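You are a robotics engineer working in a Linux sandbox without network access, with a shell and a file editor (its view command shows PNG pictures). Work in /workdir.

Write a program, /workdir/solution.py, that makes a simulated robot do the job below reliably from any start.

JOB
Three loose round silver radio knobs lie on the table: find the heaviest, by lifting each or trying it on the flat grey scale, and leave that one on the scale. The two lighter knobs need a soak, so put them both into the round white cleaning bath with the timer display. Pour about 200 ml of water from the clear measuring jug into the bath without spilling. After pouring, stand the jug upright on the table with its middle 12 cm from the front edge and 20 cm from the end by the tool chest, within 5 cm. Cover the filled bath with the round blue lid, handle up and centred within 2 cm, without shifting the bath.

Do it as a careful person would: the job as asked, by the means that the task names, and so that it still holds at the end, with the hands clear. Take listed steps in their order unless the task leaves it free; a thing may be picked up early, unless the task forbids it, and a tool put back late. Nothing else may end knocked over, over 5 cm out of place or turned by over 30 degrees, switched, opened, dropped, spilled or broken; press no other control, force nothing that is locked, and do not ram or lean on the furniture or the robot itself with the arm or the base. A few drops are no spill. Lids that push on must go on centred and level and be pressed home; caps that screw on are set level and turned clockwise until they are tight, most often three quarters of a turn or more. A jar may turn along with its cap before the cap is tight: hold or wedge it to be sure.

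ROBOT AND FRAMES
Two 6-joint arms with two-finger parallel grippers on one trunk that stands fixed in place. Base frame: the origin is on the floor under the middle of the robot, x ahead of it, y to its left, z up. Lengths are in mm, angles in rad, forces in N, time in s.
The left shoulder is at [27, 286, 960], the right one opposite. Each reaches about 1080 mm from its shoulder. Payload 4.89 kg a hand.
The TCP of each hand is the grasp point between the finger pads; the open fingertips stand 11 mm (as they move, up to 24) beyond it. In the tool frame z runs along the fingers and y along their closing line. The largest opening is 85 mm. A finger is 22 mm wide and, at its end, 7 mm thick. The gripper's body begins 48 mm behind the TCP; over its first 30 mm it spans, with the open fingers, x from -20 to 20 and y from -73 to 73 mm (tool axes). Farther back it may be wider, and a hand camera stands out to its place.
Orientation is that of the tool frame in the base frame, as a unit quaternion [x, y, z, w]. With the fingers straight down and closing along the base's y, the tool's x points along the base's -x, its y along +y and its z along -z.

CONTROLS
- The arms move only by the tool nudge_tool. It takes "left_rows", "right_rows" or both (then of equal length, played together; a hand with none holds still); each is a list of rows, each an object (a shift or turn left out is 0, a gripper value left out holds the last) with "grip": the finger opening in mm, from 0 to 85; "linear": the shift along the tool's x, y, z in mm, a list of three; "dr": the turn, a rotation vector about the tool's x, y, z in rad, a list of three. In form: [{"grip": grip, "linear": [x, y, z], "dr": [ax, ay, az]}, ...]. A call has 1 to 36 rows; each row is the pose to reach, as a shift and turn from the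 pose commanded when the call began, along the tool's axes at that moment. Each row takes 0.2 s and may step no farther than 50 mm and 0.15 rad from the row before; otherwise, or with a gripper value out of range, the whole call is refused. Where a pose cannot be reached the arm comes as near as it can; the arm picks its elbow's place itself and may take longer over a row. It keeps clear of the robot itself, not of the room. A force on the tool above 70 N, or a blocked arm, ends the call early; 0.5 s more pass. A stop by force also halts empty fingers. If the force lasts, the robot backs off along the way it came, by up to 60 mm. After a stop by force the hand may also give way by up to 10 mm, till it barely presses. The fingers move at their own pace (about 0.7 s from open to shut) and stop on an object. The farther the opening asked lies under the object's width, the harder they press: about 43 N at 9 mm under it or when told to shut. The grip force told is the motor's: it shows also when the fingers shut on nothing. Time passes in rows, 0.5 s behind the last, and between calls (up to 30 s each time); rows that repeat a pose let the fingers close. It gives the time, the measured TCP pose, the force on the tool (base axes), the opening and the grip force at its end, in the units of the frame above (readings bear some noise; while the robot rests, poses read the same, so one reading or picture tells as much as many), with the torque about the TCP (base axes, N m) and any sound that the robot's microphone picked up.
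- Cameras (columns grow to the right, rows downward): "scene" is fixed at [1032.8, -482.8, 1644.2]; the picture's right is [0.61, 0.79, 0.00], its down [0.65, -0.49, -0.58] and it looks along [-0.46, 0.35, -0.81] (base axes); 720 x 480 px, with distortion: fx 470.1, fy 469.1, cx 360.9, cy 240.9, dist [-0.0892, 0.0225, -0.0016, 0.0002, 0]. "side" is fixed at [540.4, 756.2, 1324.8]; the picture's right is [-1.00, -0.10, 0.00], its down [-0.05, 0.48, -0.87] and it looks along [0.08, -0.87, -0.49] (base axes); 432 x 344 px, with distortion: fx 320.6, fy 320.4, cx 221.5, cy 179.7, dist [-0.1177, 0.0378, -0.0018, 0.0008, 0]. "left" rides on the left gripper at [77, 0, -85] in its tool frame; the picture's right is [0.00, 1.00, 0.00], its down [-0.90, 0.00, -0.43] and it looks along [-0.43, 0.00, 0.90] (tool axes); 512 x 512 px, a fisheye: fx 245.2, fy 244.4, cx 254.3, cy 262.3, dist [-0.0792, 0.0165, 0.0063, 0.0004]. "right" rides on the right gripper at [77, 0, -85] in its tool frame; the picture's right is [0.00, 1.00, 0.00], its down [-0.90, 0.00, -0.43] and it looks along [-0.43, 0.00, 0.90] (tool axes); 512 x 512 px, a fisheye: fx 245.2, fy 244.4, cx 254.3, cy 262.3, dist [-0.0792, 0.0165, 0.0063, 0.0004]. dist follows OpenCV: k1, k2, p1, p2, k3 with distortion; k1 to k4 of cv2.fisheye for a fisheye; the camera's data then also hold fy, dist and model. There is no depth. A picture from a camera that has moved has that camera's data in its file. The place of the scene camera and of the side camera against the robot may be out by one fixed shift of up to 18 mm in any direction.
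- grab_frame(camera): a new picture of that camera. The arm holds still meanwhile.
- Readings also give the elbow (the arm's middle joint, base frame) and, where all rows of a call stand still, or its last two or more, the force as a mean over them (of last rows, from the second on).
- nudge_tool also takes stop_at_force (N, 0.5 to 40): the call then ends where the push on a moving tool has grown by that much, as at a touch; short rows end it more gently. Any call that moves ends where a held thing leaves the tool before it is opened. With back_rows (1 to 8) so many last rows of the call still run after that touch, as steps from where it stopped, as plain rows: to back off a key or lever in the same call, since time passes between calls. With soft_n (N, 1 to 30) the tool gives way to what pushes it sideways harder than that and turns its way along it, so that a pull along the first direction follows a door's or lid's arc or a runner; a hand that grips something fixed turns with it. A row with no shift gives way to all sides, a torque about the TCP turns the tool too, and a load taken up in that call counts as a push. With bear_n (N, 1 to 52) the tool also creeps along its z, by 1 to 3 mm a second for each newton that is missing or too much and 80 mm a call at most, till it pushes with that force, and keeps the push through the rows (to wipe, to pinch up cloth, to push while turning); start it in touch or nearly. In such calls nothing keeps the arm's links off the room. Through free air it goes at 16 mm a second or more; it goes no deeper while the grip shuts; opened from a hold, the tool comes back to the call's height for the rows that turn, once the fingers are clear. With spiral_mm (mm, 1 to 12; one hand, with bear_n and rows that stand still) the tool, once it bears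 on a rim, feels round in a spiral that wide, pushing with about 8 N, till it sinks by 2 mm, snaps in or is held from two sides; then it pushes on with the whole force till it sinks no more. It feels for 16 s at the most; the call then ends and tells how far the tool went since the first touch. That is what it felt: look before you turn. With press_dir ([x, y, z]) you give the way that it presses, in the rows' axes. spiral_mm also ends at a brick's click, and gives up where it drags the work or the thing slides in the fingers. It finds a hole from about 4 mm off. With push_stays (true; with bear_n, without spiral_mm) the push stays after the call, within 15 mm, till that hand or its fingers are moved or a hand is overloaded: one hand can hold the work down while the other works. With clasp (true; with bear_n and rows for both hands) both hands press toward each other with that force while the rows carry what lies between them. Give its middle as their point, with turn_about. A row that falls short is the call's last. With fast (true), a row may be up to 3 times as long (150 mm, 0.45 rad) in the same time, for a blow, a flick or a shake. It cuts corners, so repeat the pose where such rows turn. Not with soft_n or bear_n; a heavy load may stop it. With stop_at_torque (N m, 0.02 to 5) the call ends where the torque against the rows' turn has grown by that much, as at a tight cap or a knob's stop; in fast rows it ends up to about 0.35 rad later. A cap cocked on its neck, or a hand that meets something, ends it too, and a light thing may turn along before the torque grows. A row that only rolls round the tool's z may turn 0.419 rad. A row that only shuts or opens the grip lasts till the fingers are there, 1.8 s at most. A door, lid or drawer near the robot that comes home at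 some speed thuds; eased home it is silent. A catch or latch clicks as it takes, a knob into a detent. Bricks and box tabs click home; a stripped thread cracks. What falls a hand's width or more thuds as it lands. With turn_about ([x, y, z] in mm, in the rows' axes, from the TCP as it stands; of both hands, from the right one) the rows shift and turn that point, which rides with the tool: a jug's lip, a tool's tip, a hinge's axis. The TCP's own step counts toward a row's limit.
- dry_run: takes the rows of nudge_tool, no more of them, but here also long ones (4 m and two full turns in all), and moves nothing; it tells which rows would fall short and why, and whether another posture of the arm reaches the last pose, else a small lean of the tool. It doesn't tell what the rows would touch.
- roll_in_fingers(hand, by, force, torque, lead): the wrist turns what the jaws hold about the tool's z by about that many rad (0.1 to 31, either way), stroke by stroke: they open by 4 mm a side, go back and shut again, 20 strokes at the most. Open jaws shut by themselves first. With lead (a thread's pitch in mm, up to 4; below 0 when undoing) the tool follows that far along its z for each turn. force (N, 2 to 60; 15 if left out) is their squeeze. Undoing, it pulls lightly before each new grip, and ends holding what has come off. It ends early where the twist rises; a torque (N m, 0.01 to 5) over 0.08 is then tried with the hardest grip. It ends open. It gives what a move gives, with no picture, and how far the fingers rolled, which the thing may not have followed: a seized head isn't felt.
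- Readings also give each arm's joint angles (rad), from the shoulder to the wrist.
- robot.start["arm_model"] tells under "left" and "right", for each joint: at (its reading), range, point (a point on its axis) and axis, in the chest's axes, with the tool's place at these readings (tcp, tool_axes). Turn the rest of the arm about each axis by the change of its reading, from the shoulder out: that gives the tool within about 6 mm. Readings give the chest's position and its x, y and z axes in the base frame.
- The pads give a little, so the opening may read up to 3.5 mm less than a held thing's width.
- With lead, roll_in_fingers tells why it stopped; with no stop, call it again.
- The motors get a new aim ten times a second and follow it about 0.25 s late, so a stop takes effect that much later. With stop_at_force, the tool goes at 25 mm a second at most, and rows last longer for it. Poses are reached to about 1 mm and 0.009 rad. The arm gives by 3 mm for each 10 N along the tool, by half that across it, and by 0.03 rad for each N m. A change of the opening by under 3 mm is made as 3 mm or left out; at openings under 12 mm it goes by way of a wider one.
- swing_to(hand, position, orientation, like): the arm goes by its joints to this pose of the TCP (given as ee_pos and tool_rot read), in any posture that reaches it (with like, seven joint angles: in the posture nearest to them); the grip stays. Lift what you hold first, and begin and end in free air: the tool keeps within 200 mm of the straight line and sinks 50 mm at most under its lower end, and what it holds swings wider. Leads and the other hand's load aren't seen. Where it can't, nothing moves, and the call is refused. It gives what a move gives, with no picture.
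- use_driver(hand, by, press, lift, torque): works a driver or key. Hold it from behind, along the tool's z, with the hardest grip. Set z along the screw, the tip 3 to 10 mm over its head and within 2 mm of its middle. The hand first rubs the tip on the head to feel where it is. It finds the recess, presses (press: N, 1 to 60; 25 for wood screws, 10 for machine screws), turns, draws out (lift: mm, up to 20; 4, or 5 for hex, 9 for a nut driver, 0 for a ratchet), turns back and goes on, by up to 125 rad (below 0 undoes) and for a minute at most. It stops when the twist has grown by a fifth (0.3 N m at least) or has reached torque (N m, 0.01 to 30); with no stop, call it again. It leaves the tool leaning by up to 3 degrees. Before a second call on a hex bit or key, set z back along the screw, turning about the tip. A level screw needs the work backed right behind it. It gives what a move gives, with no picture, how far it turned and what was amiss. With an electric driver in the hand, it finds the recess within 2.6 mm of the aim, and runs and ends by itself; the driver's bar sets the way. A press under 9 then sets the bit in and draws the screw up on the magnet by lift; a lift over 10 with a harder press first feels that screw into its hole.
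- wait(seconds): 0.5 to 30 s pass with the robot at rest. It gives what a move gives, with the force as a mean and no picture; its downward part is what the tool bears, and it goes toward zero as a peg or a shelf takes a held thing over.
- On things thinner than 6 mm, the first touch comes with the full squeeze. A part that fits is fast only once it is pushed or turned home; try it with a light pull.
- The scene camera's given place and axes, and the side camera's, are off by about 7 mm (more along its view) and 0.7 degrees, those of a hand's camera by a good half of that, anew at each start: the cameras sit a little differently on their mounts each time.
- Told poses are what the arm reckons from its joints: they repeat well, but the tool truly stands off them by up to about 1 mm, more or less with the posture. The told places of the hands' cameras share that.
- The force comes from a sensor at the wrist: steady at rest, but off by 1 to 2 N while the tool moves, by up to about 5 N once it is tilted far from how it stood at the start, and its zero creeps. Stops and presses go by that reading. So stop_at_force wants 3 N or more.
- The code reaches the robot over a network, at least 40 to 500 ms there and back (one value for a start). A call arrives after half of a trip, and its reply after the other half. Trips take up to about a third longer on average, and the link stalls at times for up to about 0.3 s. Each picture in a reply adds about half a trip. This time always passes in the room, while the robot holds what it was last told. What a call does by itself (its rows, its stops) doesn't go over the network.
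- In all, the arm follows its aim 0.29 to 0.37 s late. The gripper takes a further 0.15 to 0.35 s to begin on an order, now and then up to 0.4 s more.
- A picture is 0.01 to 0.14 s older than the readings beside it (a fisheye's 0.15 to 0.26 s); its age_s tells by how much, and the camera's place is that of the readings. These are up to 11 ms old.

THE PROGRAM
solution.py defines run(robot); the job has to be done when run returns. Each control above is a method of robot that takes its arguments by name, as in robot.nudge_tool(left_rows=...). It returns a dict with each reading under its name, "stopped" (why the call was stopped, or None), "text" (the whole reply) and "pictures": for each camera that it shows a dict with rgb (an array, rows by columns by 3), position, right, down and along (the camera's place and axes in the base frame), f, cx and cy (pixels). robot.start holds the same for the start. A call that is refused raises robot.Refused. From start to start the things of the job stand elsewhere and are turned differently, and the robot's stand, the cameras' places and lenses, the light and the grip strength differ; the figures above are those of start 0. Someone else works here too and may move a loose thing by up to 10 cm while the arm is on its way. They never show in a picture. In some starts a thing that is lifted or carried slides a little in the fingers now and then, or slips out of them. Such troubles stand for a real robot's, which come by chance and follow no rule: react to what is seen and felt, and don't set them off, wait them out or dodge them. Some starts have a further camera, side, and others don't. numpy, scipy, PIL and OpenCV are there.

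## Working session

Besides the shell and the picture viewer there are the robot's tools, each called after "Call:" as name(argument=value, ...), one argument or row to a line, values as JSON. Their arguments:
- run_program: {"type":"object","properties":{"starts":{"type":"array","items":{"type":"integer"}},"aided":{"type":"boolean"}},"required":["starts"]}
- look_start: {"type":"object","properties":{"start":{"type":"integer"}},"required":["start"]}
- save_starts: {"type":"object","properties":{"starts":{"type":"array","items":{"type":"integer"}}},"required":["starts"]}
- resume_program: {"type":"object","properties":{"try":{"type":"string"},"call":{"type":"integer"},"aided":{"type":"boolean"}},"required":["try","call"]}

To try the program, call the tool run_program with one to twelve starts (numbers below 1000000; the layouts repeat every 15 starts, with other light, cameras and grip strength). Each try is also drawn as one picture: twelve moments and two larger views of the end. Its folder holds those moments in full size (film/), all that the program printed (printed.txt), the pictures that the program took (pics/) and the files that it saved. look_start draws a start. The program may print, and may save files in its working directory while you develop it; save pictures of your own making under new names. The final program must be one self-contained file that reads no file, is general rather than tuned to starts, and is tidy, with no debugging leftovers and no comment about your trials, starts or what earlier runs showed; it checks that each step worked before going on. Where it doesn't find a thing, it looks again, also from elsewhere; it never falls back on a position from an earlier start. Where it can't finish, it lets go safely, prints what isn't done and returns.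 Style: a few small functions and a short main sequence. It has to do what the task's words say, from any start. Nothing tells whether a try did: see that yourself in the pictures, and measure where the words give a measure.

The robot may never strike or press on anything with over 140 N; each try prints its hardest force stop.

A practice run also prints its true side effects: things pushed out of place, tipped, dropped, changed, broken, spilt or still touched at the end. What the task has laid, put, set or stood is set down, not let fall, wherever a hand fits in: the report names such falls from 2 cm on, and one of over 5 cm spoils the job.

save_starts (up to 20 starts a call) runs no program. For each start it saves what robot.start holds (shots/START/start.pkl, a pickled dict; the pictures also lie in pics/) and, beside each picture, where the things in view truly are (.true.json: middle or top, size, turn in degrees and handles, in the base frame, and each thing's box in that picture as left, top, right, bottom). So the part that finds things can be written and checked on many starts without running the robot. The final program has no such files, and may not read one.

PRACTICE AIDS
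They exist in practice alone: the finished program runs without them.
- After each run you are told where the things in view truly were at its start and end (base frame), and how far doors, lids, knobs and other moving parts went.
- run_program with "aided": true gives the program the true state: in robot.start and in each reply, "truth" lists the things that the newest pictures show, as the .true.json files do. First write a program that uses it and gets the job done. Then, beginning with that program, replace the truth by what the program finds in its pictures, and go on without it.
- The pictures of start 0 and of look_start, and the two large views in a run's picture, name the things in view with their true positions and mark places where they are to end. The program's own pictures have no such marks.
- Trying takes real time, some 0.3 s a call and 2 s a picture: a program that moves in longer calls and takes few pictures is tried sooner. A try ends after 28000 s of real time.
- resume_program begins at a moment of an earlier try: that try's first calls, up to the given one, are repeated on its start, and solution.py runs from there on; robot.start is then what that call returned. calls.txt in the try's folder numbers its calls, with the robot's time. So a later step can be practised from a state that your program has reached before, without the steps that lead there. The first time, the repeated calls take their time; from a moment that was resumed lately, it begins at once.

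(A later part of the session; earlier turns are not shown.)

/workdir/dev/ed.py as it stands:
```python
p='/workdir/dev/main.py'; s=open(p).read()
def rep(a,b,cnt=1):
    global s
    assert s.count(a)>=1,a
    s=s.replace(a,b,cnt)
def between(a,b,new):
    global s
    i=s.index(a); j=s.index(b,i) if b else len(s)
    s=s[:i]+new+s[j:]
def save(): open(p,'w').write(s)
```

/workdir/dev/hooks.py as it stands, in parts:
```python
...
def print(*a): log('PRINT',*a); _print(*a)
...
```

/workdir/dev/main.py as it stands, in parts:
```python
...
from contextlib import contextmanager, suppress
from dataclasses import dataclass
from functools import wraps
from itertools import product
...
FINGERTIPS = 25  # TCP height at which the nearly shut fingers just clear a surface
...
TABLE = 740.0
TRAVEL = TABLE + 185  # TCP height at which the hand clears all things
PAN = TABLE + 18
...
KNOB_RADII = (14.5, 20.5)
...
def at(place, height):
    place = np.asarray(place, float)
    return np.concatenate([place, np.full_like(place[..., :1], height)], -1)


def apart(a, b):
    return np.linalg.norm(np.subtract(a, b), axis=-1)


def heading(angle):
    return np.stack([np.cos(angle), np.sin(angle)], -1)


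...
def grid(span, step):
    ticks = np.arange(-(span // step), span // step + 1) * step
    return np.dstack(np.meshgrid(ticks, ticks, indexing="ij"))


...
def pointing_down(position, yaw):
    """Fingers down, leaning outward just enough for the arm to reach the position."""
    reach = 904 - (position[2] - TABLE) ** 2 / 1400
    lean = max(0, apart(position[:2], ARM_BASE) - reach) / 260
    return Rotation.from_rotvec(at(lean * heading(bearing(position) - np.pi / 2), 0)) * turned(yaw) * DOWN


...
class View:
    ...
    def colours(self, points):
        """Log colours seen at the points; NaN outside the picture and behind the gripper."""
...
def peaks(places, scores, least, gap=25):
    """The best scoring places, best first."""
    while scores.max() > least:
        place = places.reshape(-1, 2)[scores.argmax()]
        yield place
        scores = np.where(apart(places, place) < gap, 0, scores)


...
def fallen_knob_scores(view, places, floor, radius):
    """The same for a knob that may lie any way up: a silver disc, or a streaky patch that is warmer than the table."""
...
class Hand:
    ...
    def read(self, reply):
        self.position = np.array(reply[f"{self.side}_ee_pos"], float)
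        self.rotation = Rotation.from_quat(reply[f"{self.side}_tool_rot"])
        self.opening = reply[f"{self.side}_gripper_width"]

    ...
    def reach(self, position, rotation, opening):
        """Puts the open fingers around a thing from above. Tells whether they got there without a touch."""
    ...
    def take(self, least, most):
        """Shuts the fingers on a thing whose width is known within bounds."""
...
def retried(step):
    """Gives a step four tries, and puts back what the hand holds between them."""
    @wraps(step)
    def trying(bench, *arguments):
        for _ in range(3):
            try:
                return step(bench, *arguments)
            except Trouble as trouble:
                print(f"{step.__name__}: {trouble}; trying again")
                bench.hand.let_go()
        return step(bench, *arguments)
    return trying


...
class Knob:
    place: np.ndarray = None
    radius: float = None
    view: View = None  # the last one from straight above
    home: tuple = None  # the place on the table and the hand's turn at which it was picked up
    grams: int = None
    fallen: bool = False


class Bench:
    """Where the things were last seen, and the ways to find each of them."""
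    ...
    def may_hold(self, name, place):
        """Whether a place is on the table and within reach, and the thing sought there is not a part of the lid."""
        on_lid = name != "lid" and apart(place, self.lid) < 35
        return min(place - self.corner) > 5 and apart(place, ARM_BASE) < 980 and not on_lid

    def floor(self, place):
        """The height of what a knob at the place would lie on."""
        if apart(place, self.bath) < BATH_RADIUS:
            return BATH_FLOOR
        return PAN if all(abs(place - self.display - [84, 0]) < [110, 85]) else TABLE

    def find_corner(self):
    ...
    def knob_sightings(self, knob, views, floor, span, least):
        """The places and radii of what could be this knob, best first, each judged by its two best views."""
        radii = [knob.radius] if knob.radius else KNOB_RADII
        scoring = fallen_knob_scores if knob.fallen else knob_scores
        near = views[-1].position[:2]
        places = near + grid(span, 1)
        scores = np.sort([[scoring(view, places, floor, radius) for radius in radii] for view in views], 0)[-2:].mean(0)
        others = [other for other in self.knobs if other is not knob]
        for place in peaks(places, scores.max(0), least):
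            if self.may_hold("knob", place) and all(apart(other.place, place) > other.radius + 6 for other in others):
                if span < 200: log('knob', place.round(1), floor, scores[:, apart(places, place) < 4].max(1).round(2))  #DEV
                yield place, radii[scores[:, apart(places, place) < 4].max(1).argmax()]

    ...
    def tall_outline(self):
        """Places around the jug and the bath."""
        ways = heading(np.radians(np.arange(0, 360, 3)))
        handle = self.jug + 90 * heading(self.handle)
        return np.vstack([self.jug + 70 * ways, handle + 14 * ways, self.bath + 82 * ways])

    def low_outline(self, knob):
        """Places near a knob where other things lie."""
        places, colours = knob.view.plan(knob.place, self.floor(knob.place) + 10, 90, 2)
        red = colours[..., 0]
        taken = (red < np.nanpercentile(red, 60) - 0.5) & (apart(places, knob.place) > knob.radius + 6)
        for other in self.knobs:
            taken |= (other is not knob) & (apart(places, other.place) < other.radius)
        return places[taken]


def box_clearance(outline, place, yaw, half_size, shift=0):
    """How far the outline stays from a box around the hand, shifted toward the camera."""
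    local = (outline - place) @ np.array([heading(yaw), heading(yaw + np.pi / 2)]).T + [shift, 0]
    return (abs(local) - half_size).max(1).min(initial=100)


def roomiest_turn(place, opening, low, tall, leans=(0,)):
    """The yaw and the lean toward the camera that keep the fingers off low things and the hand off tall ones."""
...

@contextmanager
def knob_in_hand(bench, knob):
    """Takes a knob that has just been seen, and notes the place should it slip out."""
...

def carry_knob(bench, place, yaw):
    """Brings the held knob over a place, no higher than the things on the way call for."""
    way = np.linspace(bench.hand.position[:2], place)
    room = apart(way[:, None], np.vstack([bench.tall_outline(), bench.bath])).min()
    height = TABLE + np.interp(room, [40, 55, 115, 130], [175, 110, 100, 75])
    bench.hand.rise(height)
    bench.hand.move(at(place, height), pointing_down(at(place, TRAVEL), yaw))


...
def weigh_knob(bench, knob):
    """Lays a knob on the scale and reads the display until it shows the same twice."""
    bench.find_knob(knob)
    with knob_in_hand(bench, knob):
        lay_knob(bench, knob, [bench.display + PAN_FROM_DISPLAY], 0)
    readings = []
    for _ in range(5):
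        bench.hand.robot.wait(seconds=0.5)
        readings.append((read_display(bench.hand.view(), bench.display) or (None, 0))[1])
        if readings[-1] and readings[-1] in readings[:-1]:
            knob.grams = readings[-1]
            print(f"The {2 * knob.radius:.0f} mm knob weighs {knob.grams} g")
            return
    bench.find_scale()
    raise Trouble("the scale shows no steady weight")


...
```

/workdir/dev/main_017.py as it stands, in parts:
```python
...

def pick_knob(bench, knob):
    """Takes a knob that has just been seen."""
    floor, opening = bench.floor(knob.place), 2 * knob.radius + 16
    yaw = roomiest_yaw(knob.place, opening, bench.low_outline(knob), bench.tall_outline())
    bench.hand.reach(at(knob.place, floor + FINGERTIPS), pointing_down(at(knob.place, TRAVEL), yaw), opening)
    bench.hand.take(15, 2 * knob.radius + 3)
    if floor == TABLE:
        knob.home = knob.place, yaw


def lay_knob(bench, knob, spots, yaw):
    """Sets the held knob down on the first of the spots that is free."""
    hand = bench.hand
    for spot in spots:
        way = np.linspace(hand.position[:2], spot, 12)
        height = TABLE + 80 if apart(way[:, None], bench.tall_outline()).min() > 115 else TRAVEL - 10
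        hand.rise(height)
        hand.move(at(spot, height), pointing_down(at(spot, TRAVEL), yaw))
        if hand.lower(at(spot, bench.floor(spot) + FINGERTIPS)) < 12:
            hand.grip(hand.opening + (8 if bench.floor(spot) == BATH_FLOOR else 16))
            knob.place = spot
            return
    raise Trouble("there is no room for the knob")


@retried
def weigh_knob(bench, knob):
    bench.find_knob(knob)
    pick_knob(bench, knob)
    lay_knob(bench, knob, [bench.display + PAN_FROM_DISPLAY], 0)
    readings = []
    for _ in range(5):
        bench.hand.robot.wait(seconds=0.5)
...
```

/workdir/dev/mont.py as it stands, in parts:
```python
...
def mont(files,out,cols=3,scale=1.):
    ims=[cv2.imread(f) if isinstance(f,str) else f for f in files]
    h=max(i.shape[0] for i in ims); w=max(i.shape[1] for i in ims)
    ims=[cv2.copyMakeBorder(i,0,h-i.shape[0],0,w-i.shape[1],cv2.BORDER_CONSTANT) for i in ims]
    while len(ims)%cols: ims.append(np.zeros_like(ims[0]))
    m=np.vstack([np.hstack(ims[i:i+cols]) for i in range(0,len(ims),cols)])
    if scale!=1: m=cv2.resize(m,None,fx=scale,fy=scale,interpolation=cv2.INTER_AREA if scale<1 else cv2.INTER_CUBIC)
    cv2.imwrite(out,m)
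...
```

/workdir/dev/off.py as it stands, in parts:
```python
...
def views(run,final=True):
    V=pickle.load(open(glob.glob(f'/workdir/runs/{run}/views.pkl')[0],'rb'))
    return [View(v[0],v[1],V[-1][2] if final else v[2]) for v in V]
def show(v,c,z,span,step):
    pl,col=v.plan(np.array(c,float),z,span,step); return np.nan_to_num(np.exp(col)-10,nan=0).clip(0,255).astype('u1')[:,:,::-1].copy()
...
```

View /workdir/dev/m.png

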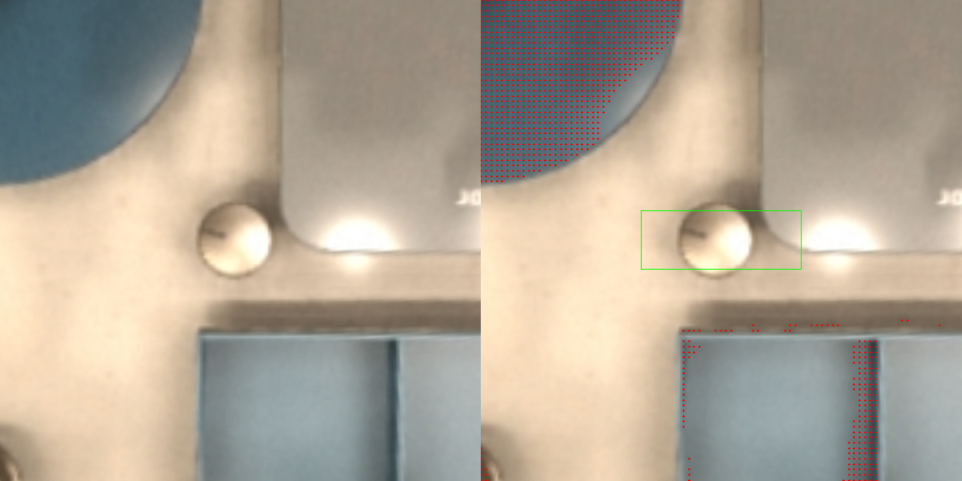

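```bash
cd /workdir/dev; python3 - <<'E'
from ed import *
rep("from dataclasses import dataclass\n","from dataclasses import dataclass, field\n")
rep("""    fallen: bool = False
""","""    fallen: bool = False
    misses: list = field(default_factory=list)  # places where the fingers found nothing
    bumps: list = field(default_factory=list)  # places where a finger came down on something
""")
rep("""        return PAN if all(abs(place - self.display - [84, 0]) < [110, 85]) else TABLE
""","""        return PAN if self.on_scale(place) else TABLE
""")
rep("""    def floor(self, place):
""","""    def on_scale(self, places):
        return (abs(places - self.display - [84, 0]) < [110, 85]).all(-1)

    def floor(self, place):
""")
rep("""        others = [other for other in self.knobs if other is not knob]
        for place in peaks(places, scores.max(0), least):
            if self.may_hold("knob", place) and all(apart(other.place, place) > other.radius + 6 for other in others):
""","""        ruled_out = [(other.place, other.radius + 6) for other in self.knobs if other is not knob]
        ruled_out += [(miss, 6) for miss in knob.misses]
        for place in peaks(places, scores.max(0), least):
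            if self.may_hold("knob", place) and all(apart(centre, place) > gap for centre, gap in ruled_out):
""")
between("""        red = colours[..., 0]
        taken =""","""def box_clearance""",'''        red, blue = colours[..., 0], colours @ [-1, 0, 1]
        taken = (red < np.nanpercentile(red, 60) - 0.5) | (blue > np.nanpercentile(blue, 30) + 0.25)
        taken &= apart(places, knob.place) > knob.radius + 6
        taken |= self.on_scale(places) & ~self.on_scale(knob.place)
        for other in self.knobs:
            taken |= (other is not knob) & (apart(places, other.place) < other.radius)
        return np.vstack([places[taken], *knob.bumps])


''')
between("@contextmanager\n","def carry_knob",'''def pick_knob(bench, knob):
    """Takes a knob that has just been seen. What the fingers meet instead is noted for the next try."""
    floor, opening = bench.floor(knob.place), 2 * knob.radius + 16
    yaw, lean = roomiest_turn(knob.place, opening, bench.low_outline(knob), bench.tall_outline(), leans=(0, 0.4))
    position = at(knob.place - 28 * lean * heading(yaw), floor + FINGERTIPS + 5 * lean)
    rotation = pointing_down(at(knob.place, TRAVEL), yaw) * Rotation.from_rotvec([0, -lean, 0])
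    arrived = bench.hand.reach(position, rotation, opening)
    try:
        bench.hand.take(15, 2 * knob.radius + 6)
    except Trouble:
        if arrived:
            knob.misses.append(knob.place)
        else:
            knob.bumps.append(knob.place + (opening / 2 + 4) * heading(yaw + np.pi / 2))
        raise
    knob.misses, knob.bumps = [], []
    if floor == TABLE:
        knob.home = knob.place, yaw


@contextmanager
def knob_in_hand(bench, knob):
    """Takes a knob, and notes the place should it slip out."""
    pick_knob(bench, knob)
    try:
        yield
    except Slip:
        knob.place, knob.fallen = bench.hand.position[:2], True
        raise


''')
rep("Gives a step four tries","Gives a step six tries")
rep("""        for _ in range(3):
            try:
                return step""","""        for _ in range(5):
            try:
                return step""")
save()
E
python3 - <<'E'
from off import *
import glob
out=[]
for d in sorted(glob.glob('../runs/03[02]_start*')):
    run=d.split('/')[-1]; V=views(run); L=open(d+'/log.txt').read()
    disp=np.array(list(map(float,re.findall(r'scale \(array\(\[ *([-\d.]+) *, *([-\d.]+)',L)[-1])))
    bath=np.array(list(map(float,re.findall(r'\] bath \[ *([-\d.]+) +([-\d.]+)',L)[-1]))); last=None; Y=[]
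    for i,x,y,fl in re.findall(r'v(\d+)\] knob \[ *([-\d.]+) +([-\d.]+) *\] ([\d.]+)',L):
        p=np.array([float(x),float(y)]); v=V[int(i)]
        if apart(p,v.position[:2])>20 or float(fl)>770 or (last is not None and apart(p,last)<5): continue
        last=p
        b=Bench(None); b.bath=bath; b.display=disp; r=max(KNOB_RADII,key=lambda r:fallen_knob_scores(v,p+grid(50,1),float(fl),r)[46:55,46:55].max())
        kn=Knob(p,r,v); b.knobs=[kn]; low=b.low_outline(kn); yaw,_=roomiest_turn(p,2*r+16,low,np.array([[0,0.]])); Y.append(round(np.degrees(yaw)))
        if abs(yaw)>0.01:
            im=show(v,p,float(fl)+10,60,0.6)
            for q in low: cv2.circle(im,tuple(((q-p)/0.6+100).astype(int)[::-1].tolist()),0,(0,0,255),-1)
            h=r+15; box=[(a*heading(yaw)+c*heading(yaw+np.pi/2))[::-1]/0.6+100 for a,c in((11,h),(11,-h),(-11,-h),(-11,h))]
            cv2.polylines(im,[np.int32(box)],True,(0,160,0)); out.append(im)
print(len(out)); mont(out[:24],'m.png',6,1)
E
```

```text
23
```

View /workdir/dev/m.png

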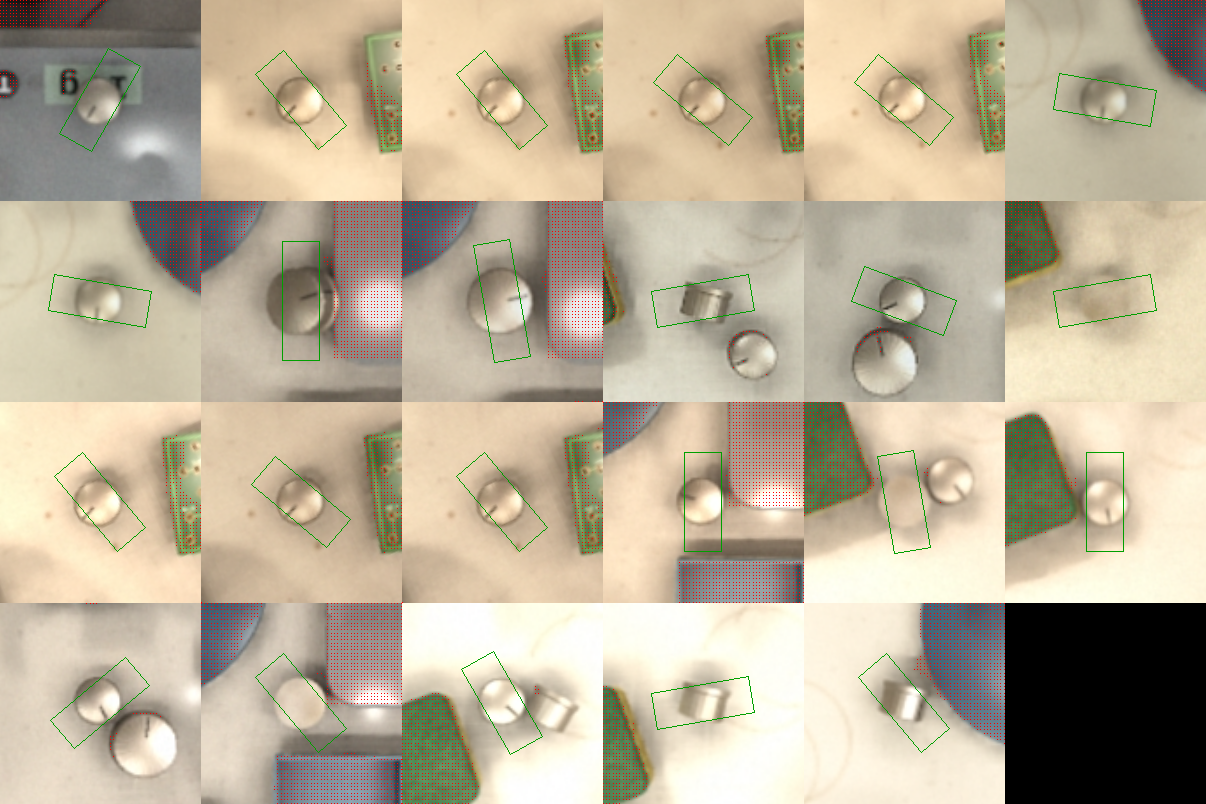

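```bash
cd /workdir && cat dev/build.sh && sed -n 1,330p dev/main.py
```

```text
cd /workdir
if [ "$1" = final ]; then grep -v '#DEV' dev/main.py > solution.py; else cat dev/main.py dev/hooks.py > solution.py; fi
python3 -c "import solution" && rm -rf __pycache__
"""Weigh three knobs, soak the two lighter ones in 200 ml of water, stand the jug aside and cover the bath.

The right hand does the work and finds everything with its own camera.
Lengths are in mm in the base frame; a "place" is an (x, y) pair.
"""
from contextlib import contextmanager, suppress
from dataclasses import dataclass, field
from functools import wraps
from itertools import product

import cv2
import numpy as np
from scipy.optimize import brentq, least_squares
from scipy.spatial.transform import Rotation

# The robot
DOWN = Rotation.from_quat([0, 1, 0, 0])
ARM_BASE = np.array([60.0, -420.0])
LEFT_REST = np.array([430.0, 520.0, 1150.0])
CAMERA = np.array([77.0, 0.0, -85.0])
CAMERA_AXES = np.array([[0, 1, 0], [-0.9026, 0, -0.4305], [-0.4305, 0, 0.9026]])
GLARE = 5.5  # log brightness from which the camera's colours wash out
FINGERTIPS = 25  # TCP height at which the nearly shut fingers just clear a surface

# The things
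TABLE = 740.0
TRAVEL = TABLE + 185  # TCP height at which the hand clears all things
PAN = TABLE + 18
PAN_FROM_DISPLAY = np.array([102.0, 0.0])
KNOB_RADII = (14.5, 20.5)
BATH_RIM, BATH_FLOOR, BATH_RADIUS = TABLE + 120, TABLE + 55, 67.7
LID_EDGE, LID_GRIP, LID_RADIUS, LID_SEAT = 6.5, 43, 79.2, BATH_RIM - 5
JUG_FOOT, JUG_FLARE = 50.3, 0.057  # the foot's radius, and the slope of the wall
JUG_CAPACITY = 0.97e-3  # millilitres for each cubic mm within the water's outline
JUG_SAG = 0.008  # how much farther than the hand the jug tips, as the pads give
JUG_GRIP = np.array([55.0, 0.0, 107.0])  # jug frame: from the middle of its foot, x toward the handle
JUG_SPOUT = np.array([-70.0, 0.0, 143.0])
JUG_OUTLINE = [((63, -10.5), (88, -10.5), 136), ((63, 10.5), (88, 10.5), 136), ((93, -6), (93, 6), 136),
               ((-68, -10), (-52, -32), 144), ((-68, 10), (-52, 32), 144)]  # handle and spout: from, to, height
GLYPHS = {  # the ink of the scale's characters, in seven rows of five
    "0": "27772 66166 84048 84048 84048 66276 27872", "1": "26820 54820 02820 02820 02820 12831 77877",
    "2": "26773 54156 00066 01572 16720 57211 78777", "3": "37772 54166 00265 02772 10157 75158 37773",
    "4": "00581 02782 06382 35182 74484 55585 00181", "5": "57563 64000 66541 55476 00048 53167 47772",
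    "6": "16773 56143 74331 77476 74048 66157 16773", "7": "67787 11166 00282 01750 03810 06700 07500",
    "8": "26672 65066 56275 37673 74057 75157 37773", "9": "37761 75166 84047 67477 13347 34165 37761",
    "g": "38657 75048 83038 85048 38668 22047 37673"}

# Where the camera looks from: an offset from the table's corner or from the thing, and the hand's yaw
LOOKOUTS = [((130, 130), 0), ((150, 450), 0), ((330, 330), 0), ((480, 200), 1.6), ((300, 60), 1.2), ((370, 500), -1.2)]
JUG_VIEWS = [((0, 0), 0), ((-30, 30), 0), ((-30, -30), 0), ((30, -20), 1.6), ((-20, -30), 1.6), ((25, 25), -1.6)]
FALLEN_KNOB_VIEWS = [((-70, 0), 0), ((35, 60), 0), ((35, -60), 0), ((0, 0), 0)]
LID_VIEWS = [((20, -150, 330), 0), ((140, -90, 420), 0), ((30, 0, 270), -1.1), ((30, 0, 270), 1.1)]

# The job
WATER = 200.0
SPOUT_PATH = [(35, 0, 105), (45, 0, 74), (50, 5, 60), (60, 15, 40), (70, 20, 28)]  # tilt, past the middle, over the rim
JUG_GOAL = np.array([120.0, 200.0])  # from the corner of the front edge and the end by the tool chest


class Trouble(Exception):
    """A step did not go as it should."""


class Slip(Trouble):
    """The held thing left the fingers."""


# ---------------------------------------------------------------- geometry

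def at(place, height):
    place = np.asarray(place, float)
    return np.concatenate([place, np.full_like(place[..., :1], height)], -1)


def apart(a, b):
    return np.linalg.norm(np.subtract(a, b), axis=-1)


def heading(angle):
    return np.stack([np.cos(angle), np.sin(angle)], -1)


def bearing(place):
    """The direction in which the arm reaches out to a place."""
    return np.arctan2(place[1] - ARM_BASE[1], place[0] - ARM_BASE[0])


def grid(span, step):
    ticks = np.arange(-(span // step), span // step + 1) * step
    return np.dstack(np.meshgrid(ticks, ticks, indexing="ij"))


def turned(yaw):
    return Rotation.from_rotvec([0, 0, yaw])


def pointing_down(position, yaw):
    """Fingers down, leaning outward just enough for the arm to reach the position."""
    reach = 904 - (position[2] - TABLE) ** 2 / 1400
    lean = max(0, apart(position[:2], ARM_BASE) - reach) / 260
    return Rotation.from_rotvec(at(lean * heading(bearing(position) - np.pi / 2), 0)) * turned(yaw) * DOWN


def jug_radius(height):
    return 48.27 + JUG_FLARE * height


def volume_below(level):
    """Millilitres in the upright jug."""
    return JUG_CAPACITY * np.pi * np.mean(jug_radius(np.linspace(3, level)) ** 2) * (level - 3)


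def tilt_keeping(volume):
    """The tilt at which just so many millilitres stay behind the jug's lip."""
    heights = np.arange(3.5, 145)
    radii = jug_radius(heights)

    def kept(tilt):
        cut = np.clip(((145 - heights) / np.tan(tilt) - 64) / radii, -1, 1)
        return JUG_CAPACITY * np.sum(radii ** 2 * (np.arccos(-cut) + cut * np.sqrt(1 - cut ** 2)))
    return brentq(lambda tilt: kept(tilt) - max(volume, 1), 0.01, 1.56)


# ---------------------------------------------------------------- seeing

class View:
    """A picture of the hand's camera that can be read at points of the room."""

    def __init__(self, picture, opening, mount):
        self.picture, self.opening = picture, opening
        self.position, self.axes = self.pose(mount)

    def pose(self, mount):
        """The camera's position and axes, given its shift and turn on its mount."""
        axes = np.array([self.picture[name] for name in ("right", "down", "along")], float)
        return self.picture["position"] + mount[:3] @ axes, Rotation.from_rotvec(mount[3:]).as_matrix() @ axes

    def colours(self, points):
        """Log colours seen at the points; NaN outside the picture and behind the gripper."""
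        lens = self.picture
        rays = (points - self.position) @ self.axes.T
        spread = np.hypot(rays[..., 0], rays[..., 1]) + 1e-9
        angle = np.arctan2(spread, rays[..., 2])
        gain = angle * np.polyval([*lens["dist"][::-1], 1], angle ** 2) / spread
        columns = np.float32(lens["cx"] + lens["f"] * gain * rays[..., 0])
        rows = np.float32(lens["cy"] + lens["fy"] * gain * rays[..., 1])
        seen = cv2.remap(np.float32(lens["rgb"]), columns, rows, cv2.INTER_LINEAR)
        rays = rays @ CAMERA_AXES
        passing = CAMERA + rays * 64 / np.maximum(-rays[..., :1], 1e-9)
        aside, depth = abs(passing[..., 1]) - self.opening / 2, passing[..., 2]
        gripper = (depth < 27) & (aside > -6 - self.opening / 8) & (aside < 45 - depth) | (depth < -40)
        seen[gripper | (angle > 1.09)] = np.nan
        return np.log(seen + 10)

    def plan(self, centre, height, span, step):
        """The places and colours of a level square, as if seen from straight above."""
        places = centre + grid(span, step)
        return places, self.colours(at(places, height))


def correlate(image, kernel):
    return cv2.filter2D(np.float32(image), -1, np.float32(kernel), borderType=cv2.BORDER_CONSTANT)


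def ring_mean(image, inner, outer):
    band = np.clip((outer - inner + 1) / 2 - abs(apart(grid(outer, 1), 0) - (inner + outer) / 2), 0, 1)
    return correlate(image, band / band.sum())


def peaks(places, scores, least, gap=25):
    """The best scoring places, best first."""
    while scores.max() > least:
        place = places.reshape(-1, 2)[scores.argmax()]
        yield place
        scores = np.where(apart(places, place) < gap, 0, scores)


def round_edges(shade, radius, orders):
    """How well the edges around each pixel form a circle: odd orders want it darker inside, even ones don't care."""
    along_x, along_y = np.nan_to_num(np.gradient(cv2.GaussianBlur(shade, (5, 5), 1)))
    slope, direction = np.hypot(along_x, along_y), np.arctan2(along_y, along_x)
    edge = slope ** 2 / (cv2.dilate(slope, np.ones((5, 5))) ** 2 + 0.012 ** 2)
    offset = grid(radius + 2, 1) @ [1, 1j]
    line = np.maximum(1.5 - abs(abs(offset) - radius), 0)
    return sum(correlate(edge * wave(order * direction), line * wave(order * np.angle(offset)))
               for order in orders for wave in (np.cos, np.sin)) / line.sum() / len(orders)


def circle_scores(view, height, radius, bluish):
    """How well a level circle shows at each place: a bluish disc, or else any round edge of light and dark."""
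    places, colours = view.plan(view.position[:2], height, 400, 2)
    tone, orders = ([2, -2, 0.0], (1, 3)) if bluish else ([0.5, 0.5, 0], (2, 4))
    return places, round_edges(colours @ tone, radius / 2, orders)


def lid_scores(view, floor):
    return circle_scores(view, floor + LID_EDGE, LID_RADIUS, bluish=True)


def bath_scores(view):
    return circle_scores(view, BATH_RIM, BATH_RADIUS, bluish=False)


def knob_scores(view, places, floor, radius):
    """How well a knob shows at each place: a light, warm disc with a thin dark outline and nothing around it."""
    colours = view.colours(at(places, floor + 14))
    grey = cv2.GaussianBlur(np.nan_to_num(colours.mean(-1)), (5, 5), 0.7)
    blue = cv2.GaussianBlur(colours @ [-2, 0, 2], (5, 5), 1)
    dips = cv2.morphologyEx(grey, cv2.MORPH_BLACKHAT, cv2.getStructuringElement(cv2.MORPH_ELLIPSE, (9, 9)))
    lines = np.tanh((dips / 0.055) ** 2)
    outlined = ring_mean(lines, radius - 3, radius) - ring_mean(lines + (grey < 1) / 2, radius + 5, radius + 12)
    light = round_edges(-colours.mean(-1), radius - 3, (1, 3))
    warm = round_edges(blue, radius - 1, (1, 3)) - ring_mean(blue > 0.25, radius + 5, radius + 12)
    dark = ring_mean(grey < np.percentile(grey, 80) - 0.8, 0, radius - 3)
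    return 0.6 * outlined + 0.4 * light + 0.5 * np.maximum(warm, 0) - 0.25 * dark


def fallen_knob_scores(view, places, floor, radius):
    """The same for a knob that may lie any way up: a silver disc, or a streaky patch that is warmer than the table."""
    upright = knob_scores(view, places, floor, radius)
    colours = cv2.GaussianBlur(view.colours(at(places, floor + 18)), (5, 5), 0.8)
    grey, warmth = colours.mean(-1), colours @ [2, -1, -1]
    warmth -= np.nanpercentile(warmth, 75)
    marks = np.nan_to_num(np.clip(20 * warmth - 0.4, 0, 1) + np.tanh((np.hypot(*np.gradient(grey)) / 0.04) ** 4), nan=2)
    patch = 0.5 * ring_mean(marks, 0, radius) - 0.75 * ring_mean(marks, radius + 5, radius + 9)
    shaped = np.max([patch, round_edges(grey, radius, (2, 4)), round_edges(-warmth, radius, (1, 3))], 0)
    silver = (abs(warmth - 0.15) < 0.25) & (grey > np.nanpercentile(grey, 80) - 1.1) | (grey > GLARE)
    return np.maximum(upright, shaped + 0.07 - ring_mean(~silver, 0, radius - 3))


def display_scores(view, near, span):
    """How well the scale's display shows at each place: a small green oblong on a plain ground."""
    places, colours = view.plan(near, PAN, span, 1)
    green = cv2.blur(np.nan_to_num(colours @ [-0.5, 1, -0.5]), (3, 3))
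    green = np.tanh((cv2.morphologyEx(green, cv2.MORPH_TOPHAT, np.ones((41, 41))) / 0.07) ** 2)
    inside = np.pad(np.ones((23, 57)), 10)
    return places, correlate(green, inside / inside.sum() - (1 - inside) / (1 - inside).sum())


def trace_circle(view, centre, height, radius, play):
    """Fits a level circle that is dark inside. Gives its centre, radius, the share seen and the edge points."""
    ways = heading(np.radians(np.arange(0, 360, 3)))
    circle = np.array([*centre, radius])
    for slack in (play, play / 2, min(play / 3, 3)):
        radii = circle[2] + np.arange(-slack, slack, 0.2)
        red = np.exp(view.colours(at(circle[:2] + ways[:, None] * radii[:, None], height))[..., 0])
        slope = np.gradient(cv2.GaussianBlur(red, (15, 1), 3), axis=1)
        seen = ~np.isnan(slope).any(1)
        points = circle[:2] + ways[seen] * radii[slope[seen].argmax(1), None]
        if len(points) < 30:
            return centre, radius, 0, points
        fit = least_squares(lambda c: apart(points, c[:2]) - c[2], circle, loss="cauchy", f_scale=slack / 8)
        circle = fit.x
    points = points[abs(fit.fun) < 1]
    return circle[:2], circle[2], len(points) / len(ways), points


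def read_display(view, near):
    """The place of the scale's display and the grams on it, or None if it shows no clear number."""
    place = next(peaks(*display_scores(view, near, 90), 0.3), near)
    grey = np.exp(np.nan_to_num(view.colours(at(place - grid(27, 0.25)[64:-66], PAN))[..., 1]))
    black, white = np.percentile(grey, [2, 60])
    ink = np.clip((white - grey) / (white - black + 1), 0, 1)
    text = ""
    for left, top, width, height, _ in sorted(cv2.connectedComponentsWithStats(np.uint8(ink > 0.5))[2][1:].tolist()):
        if height > 35 and width > 15:
            letters = max(1, round(width / height / 0.75))
            for glyph in np.array_split(ink[top:top + height, left:left + width], letters, axis=1):
                cells = cv2.resize(glyph, (5, 7), interpolation=cv2.INTER_AREA).ravel()
                match, letter = max((np.corrcoef(cells, list(map(int, rows.replace(" ", ""))))[0, 1], letter)
                                    for letter, rows in GLYPHS.items())
                text += letter if match > 0.7 else "?"
    return (place, int(text[:-1])) if text[:-1].isdigit() and text[-1] == "g" else None


def table_corner(view):
    """Where the front edge meets the table's right end: the corner of the lightest quadrant."""
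    places, colours = view.plan(view.position[:2], TABLE, 440, 2)
    grey = colours.mean(-1)
    dark, light = np.nanpercentile(grey, [20, 85])
    votes = np.nan_to_num(np.sign(grey - (dark + 2 * light) / 3) + 0.65)
    corner = places.reshape(-1, 2)[np.flip(np.flip(votes).cumsum(0).cumsum(1)).argmax()] - 5
    beyond = view.colours(at(corner + [[[-25, 200], [200, -25]]], TABLE))
    return None if np.isnan(beyond).any() else corner


def handle_direction(views, centre):
    """The direction of the jug's handle, or None if no turn of its outline stands out in the views."""
    angles = np.radians(np.arange(-180, 180))
    scores = 0
    for start, end, height in JUG_OUTLINE:
        start, end = complex(*start), complex(*end)
        strip = np.linspace(start, end, 24)[:, None] + np.linspace(-2j, 2j, 9) * (end - start) / abs(end - start)
        strip = np.exp(1j * angles)[:, None] * strip.ravel()
        points = at(centre + np.dstack([strip.real, strip.imag]), TABLE + height)
        grey = np.hstack([view.colours(points).mean(-1) for view in views]).reshape(360, -1, 4, 9).mean(2)
        steps = np.median(np.nan_to_num(grey[..., 2:] - grey[..., :-2]), axis=1)
        scores = scores + np.log1p(6 * np.tanh(np.sqrt(steps ** 2 @ np.hanning(9)[1:-1]) / 0.12))
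    best = angles[scores.argmax()]
    log('handle', round(np.degrees(best)), round(scores.max(), 1), round(scores[np.cos(angles - best) < 0.98].max(), 1))  #DEV
    return best if scores.max() > scores[np.cos(angles - best) < 0.98].max() + 0.8 else None


def jug_slide(view, surface, radius):
    """How far the held jug has slid down, from the height at which its water shows as a disc of its true size."""
    offsets = np.arange(-6, 7)
    rings = heading(np.radians(np.arange(0, 360, 3)))[:, None] * (radius + offsets)[:, None]

    def score(slide):
        red = view.colours(surface + at(rings, -slide)) @ [4, -2, -2]
        return np.nansum(np.tanh(red @ np.sign(offsets)))
    log('slide', [int(score(slide)) for slide in range(0, 56, 4)])  #DEV
    return max(range(0, 56, 2), key=score)


def fit_mount(sightings, lid):
    """The camera's shift and turn on its mount that make all sightings of the lid's edge one circle."""
    height = TABLE + LID_EDGE

    def misfit(unknown):
        errors = [unknown[:6] / [10, 10, 10, 0.016, 0.016, 0.016]]
        for view, points in sightings:
            position, axes = view.pose(unknown[:6])
            rays = (at(points, height) - view.position) @ view.axes.T @ axes
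            edge = position + rays * (height - position[2]) / rays[:, 2:]
            errors.append(apart(edge[:, :2], unknown[6:]) - LID_RADIUS)
        return np.concatenate(errors)
    fit = least_squares(misfit, [0] * 6 + [*lid], loss="soft_l1", f_scale=0.3, x_scale="jac")
    log('mount', fit.x[:3].round(1), np.degrees(fit.x[3:6]).round(2), np.percentile(abs(fit.fun), 85).round(2))  #DEV
    if np.percentile(abs(fit.fun), 85) > 1.5:
```

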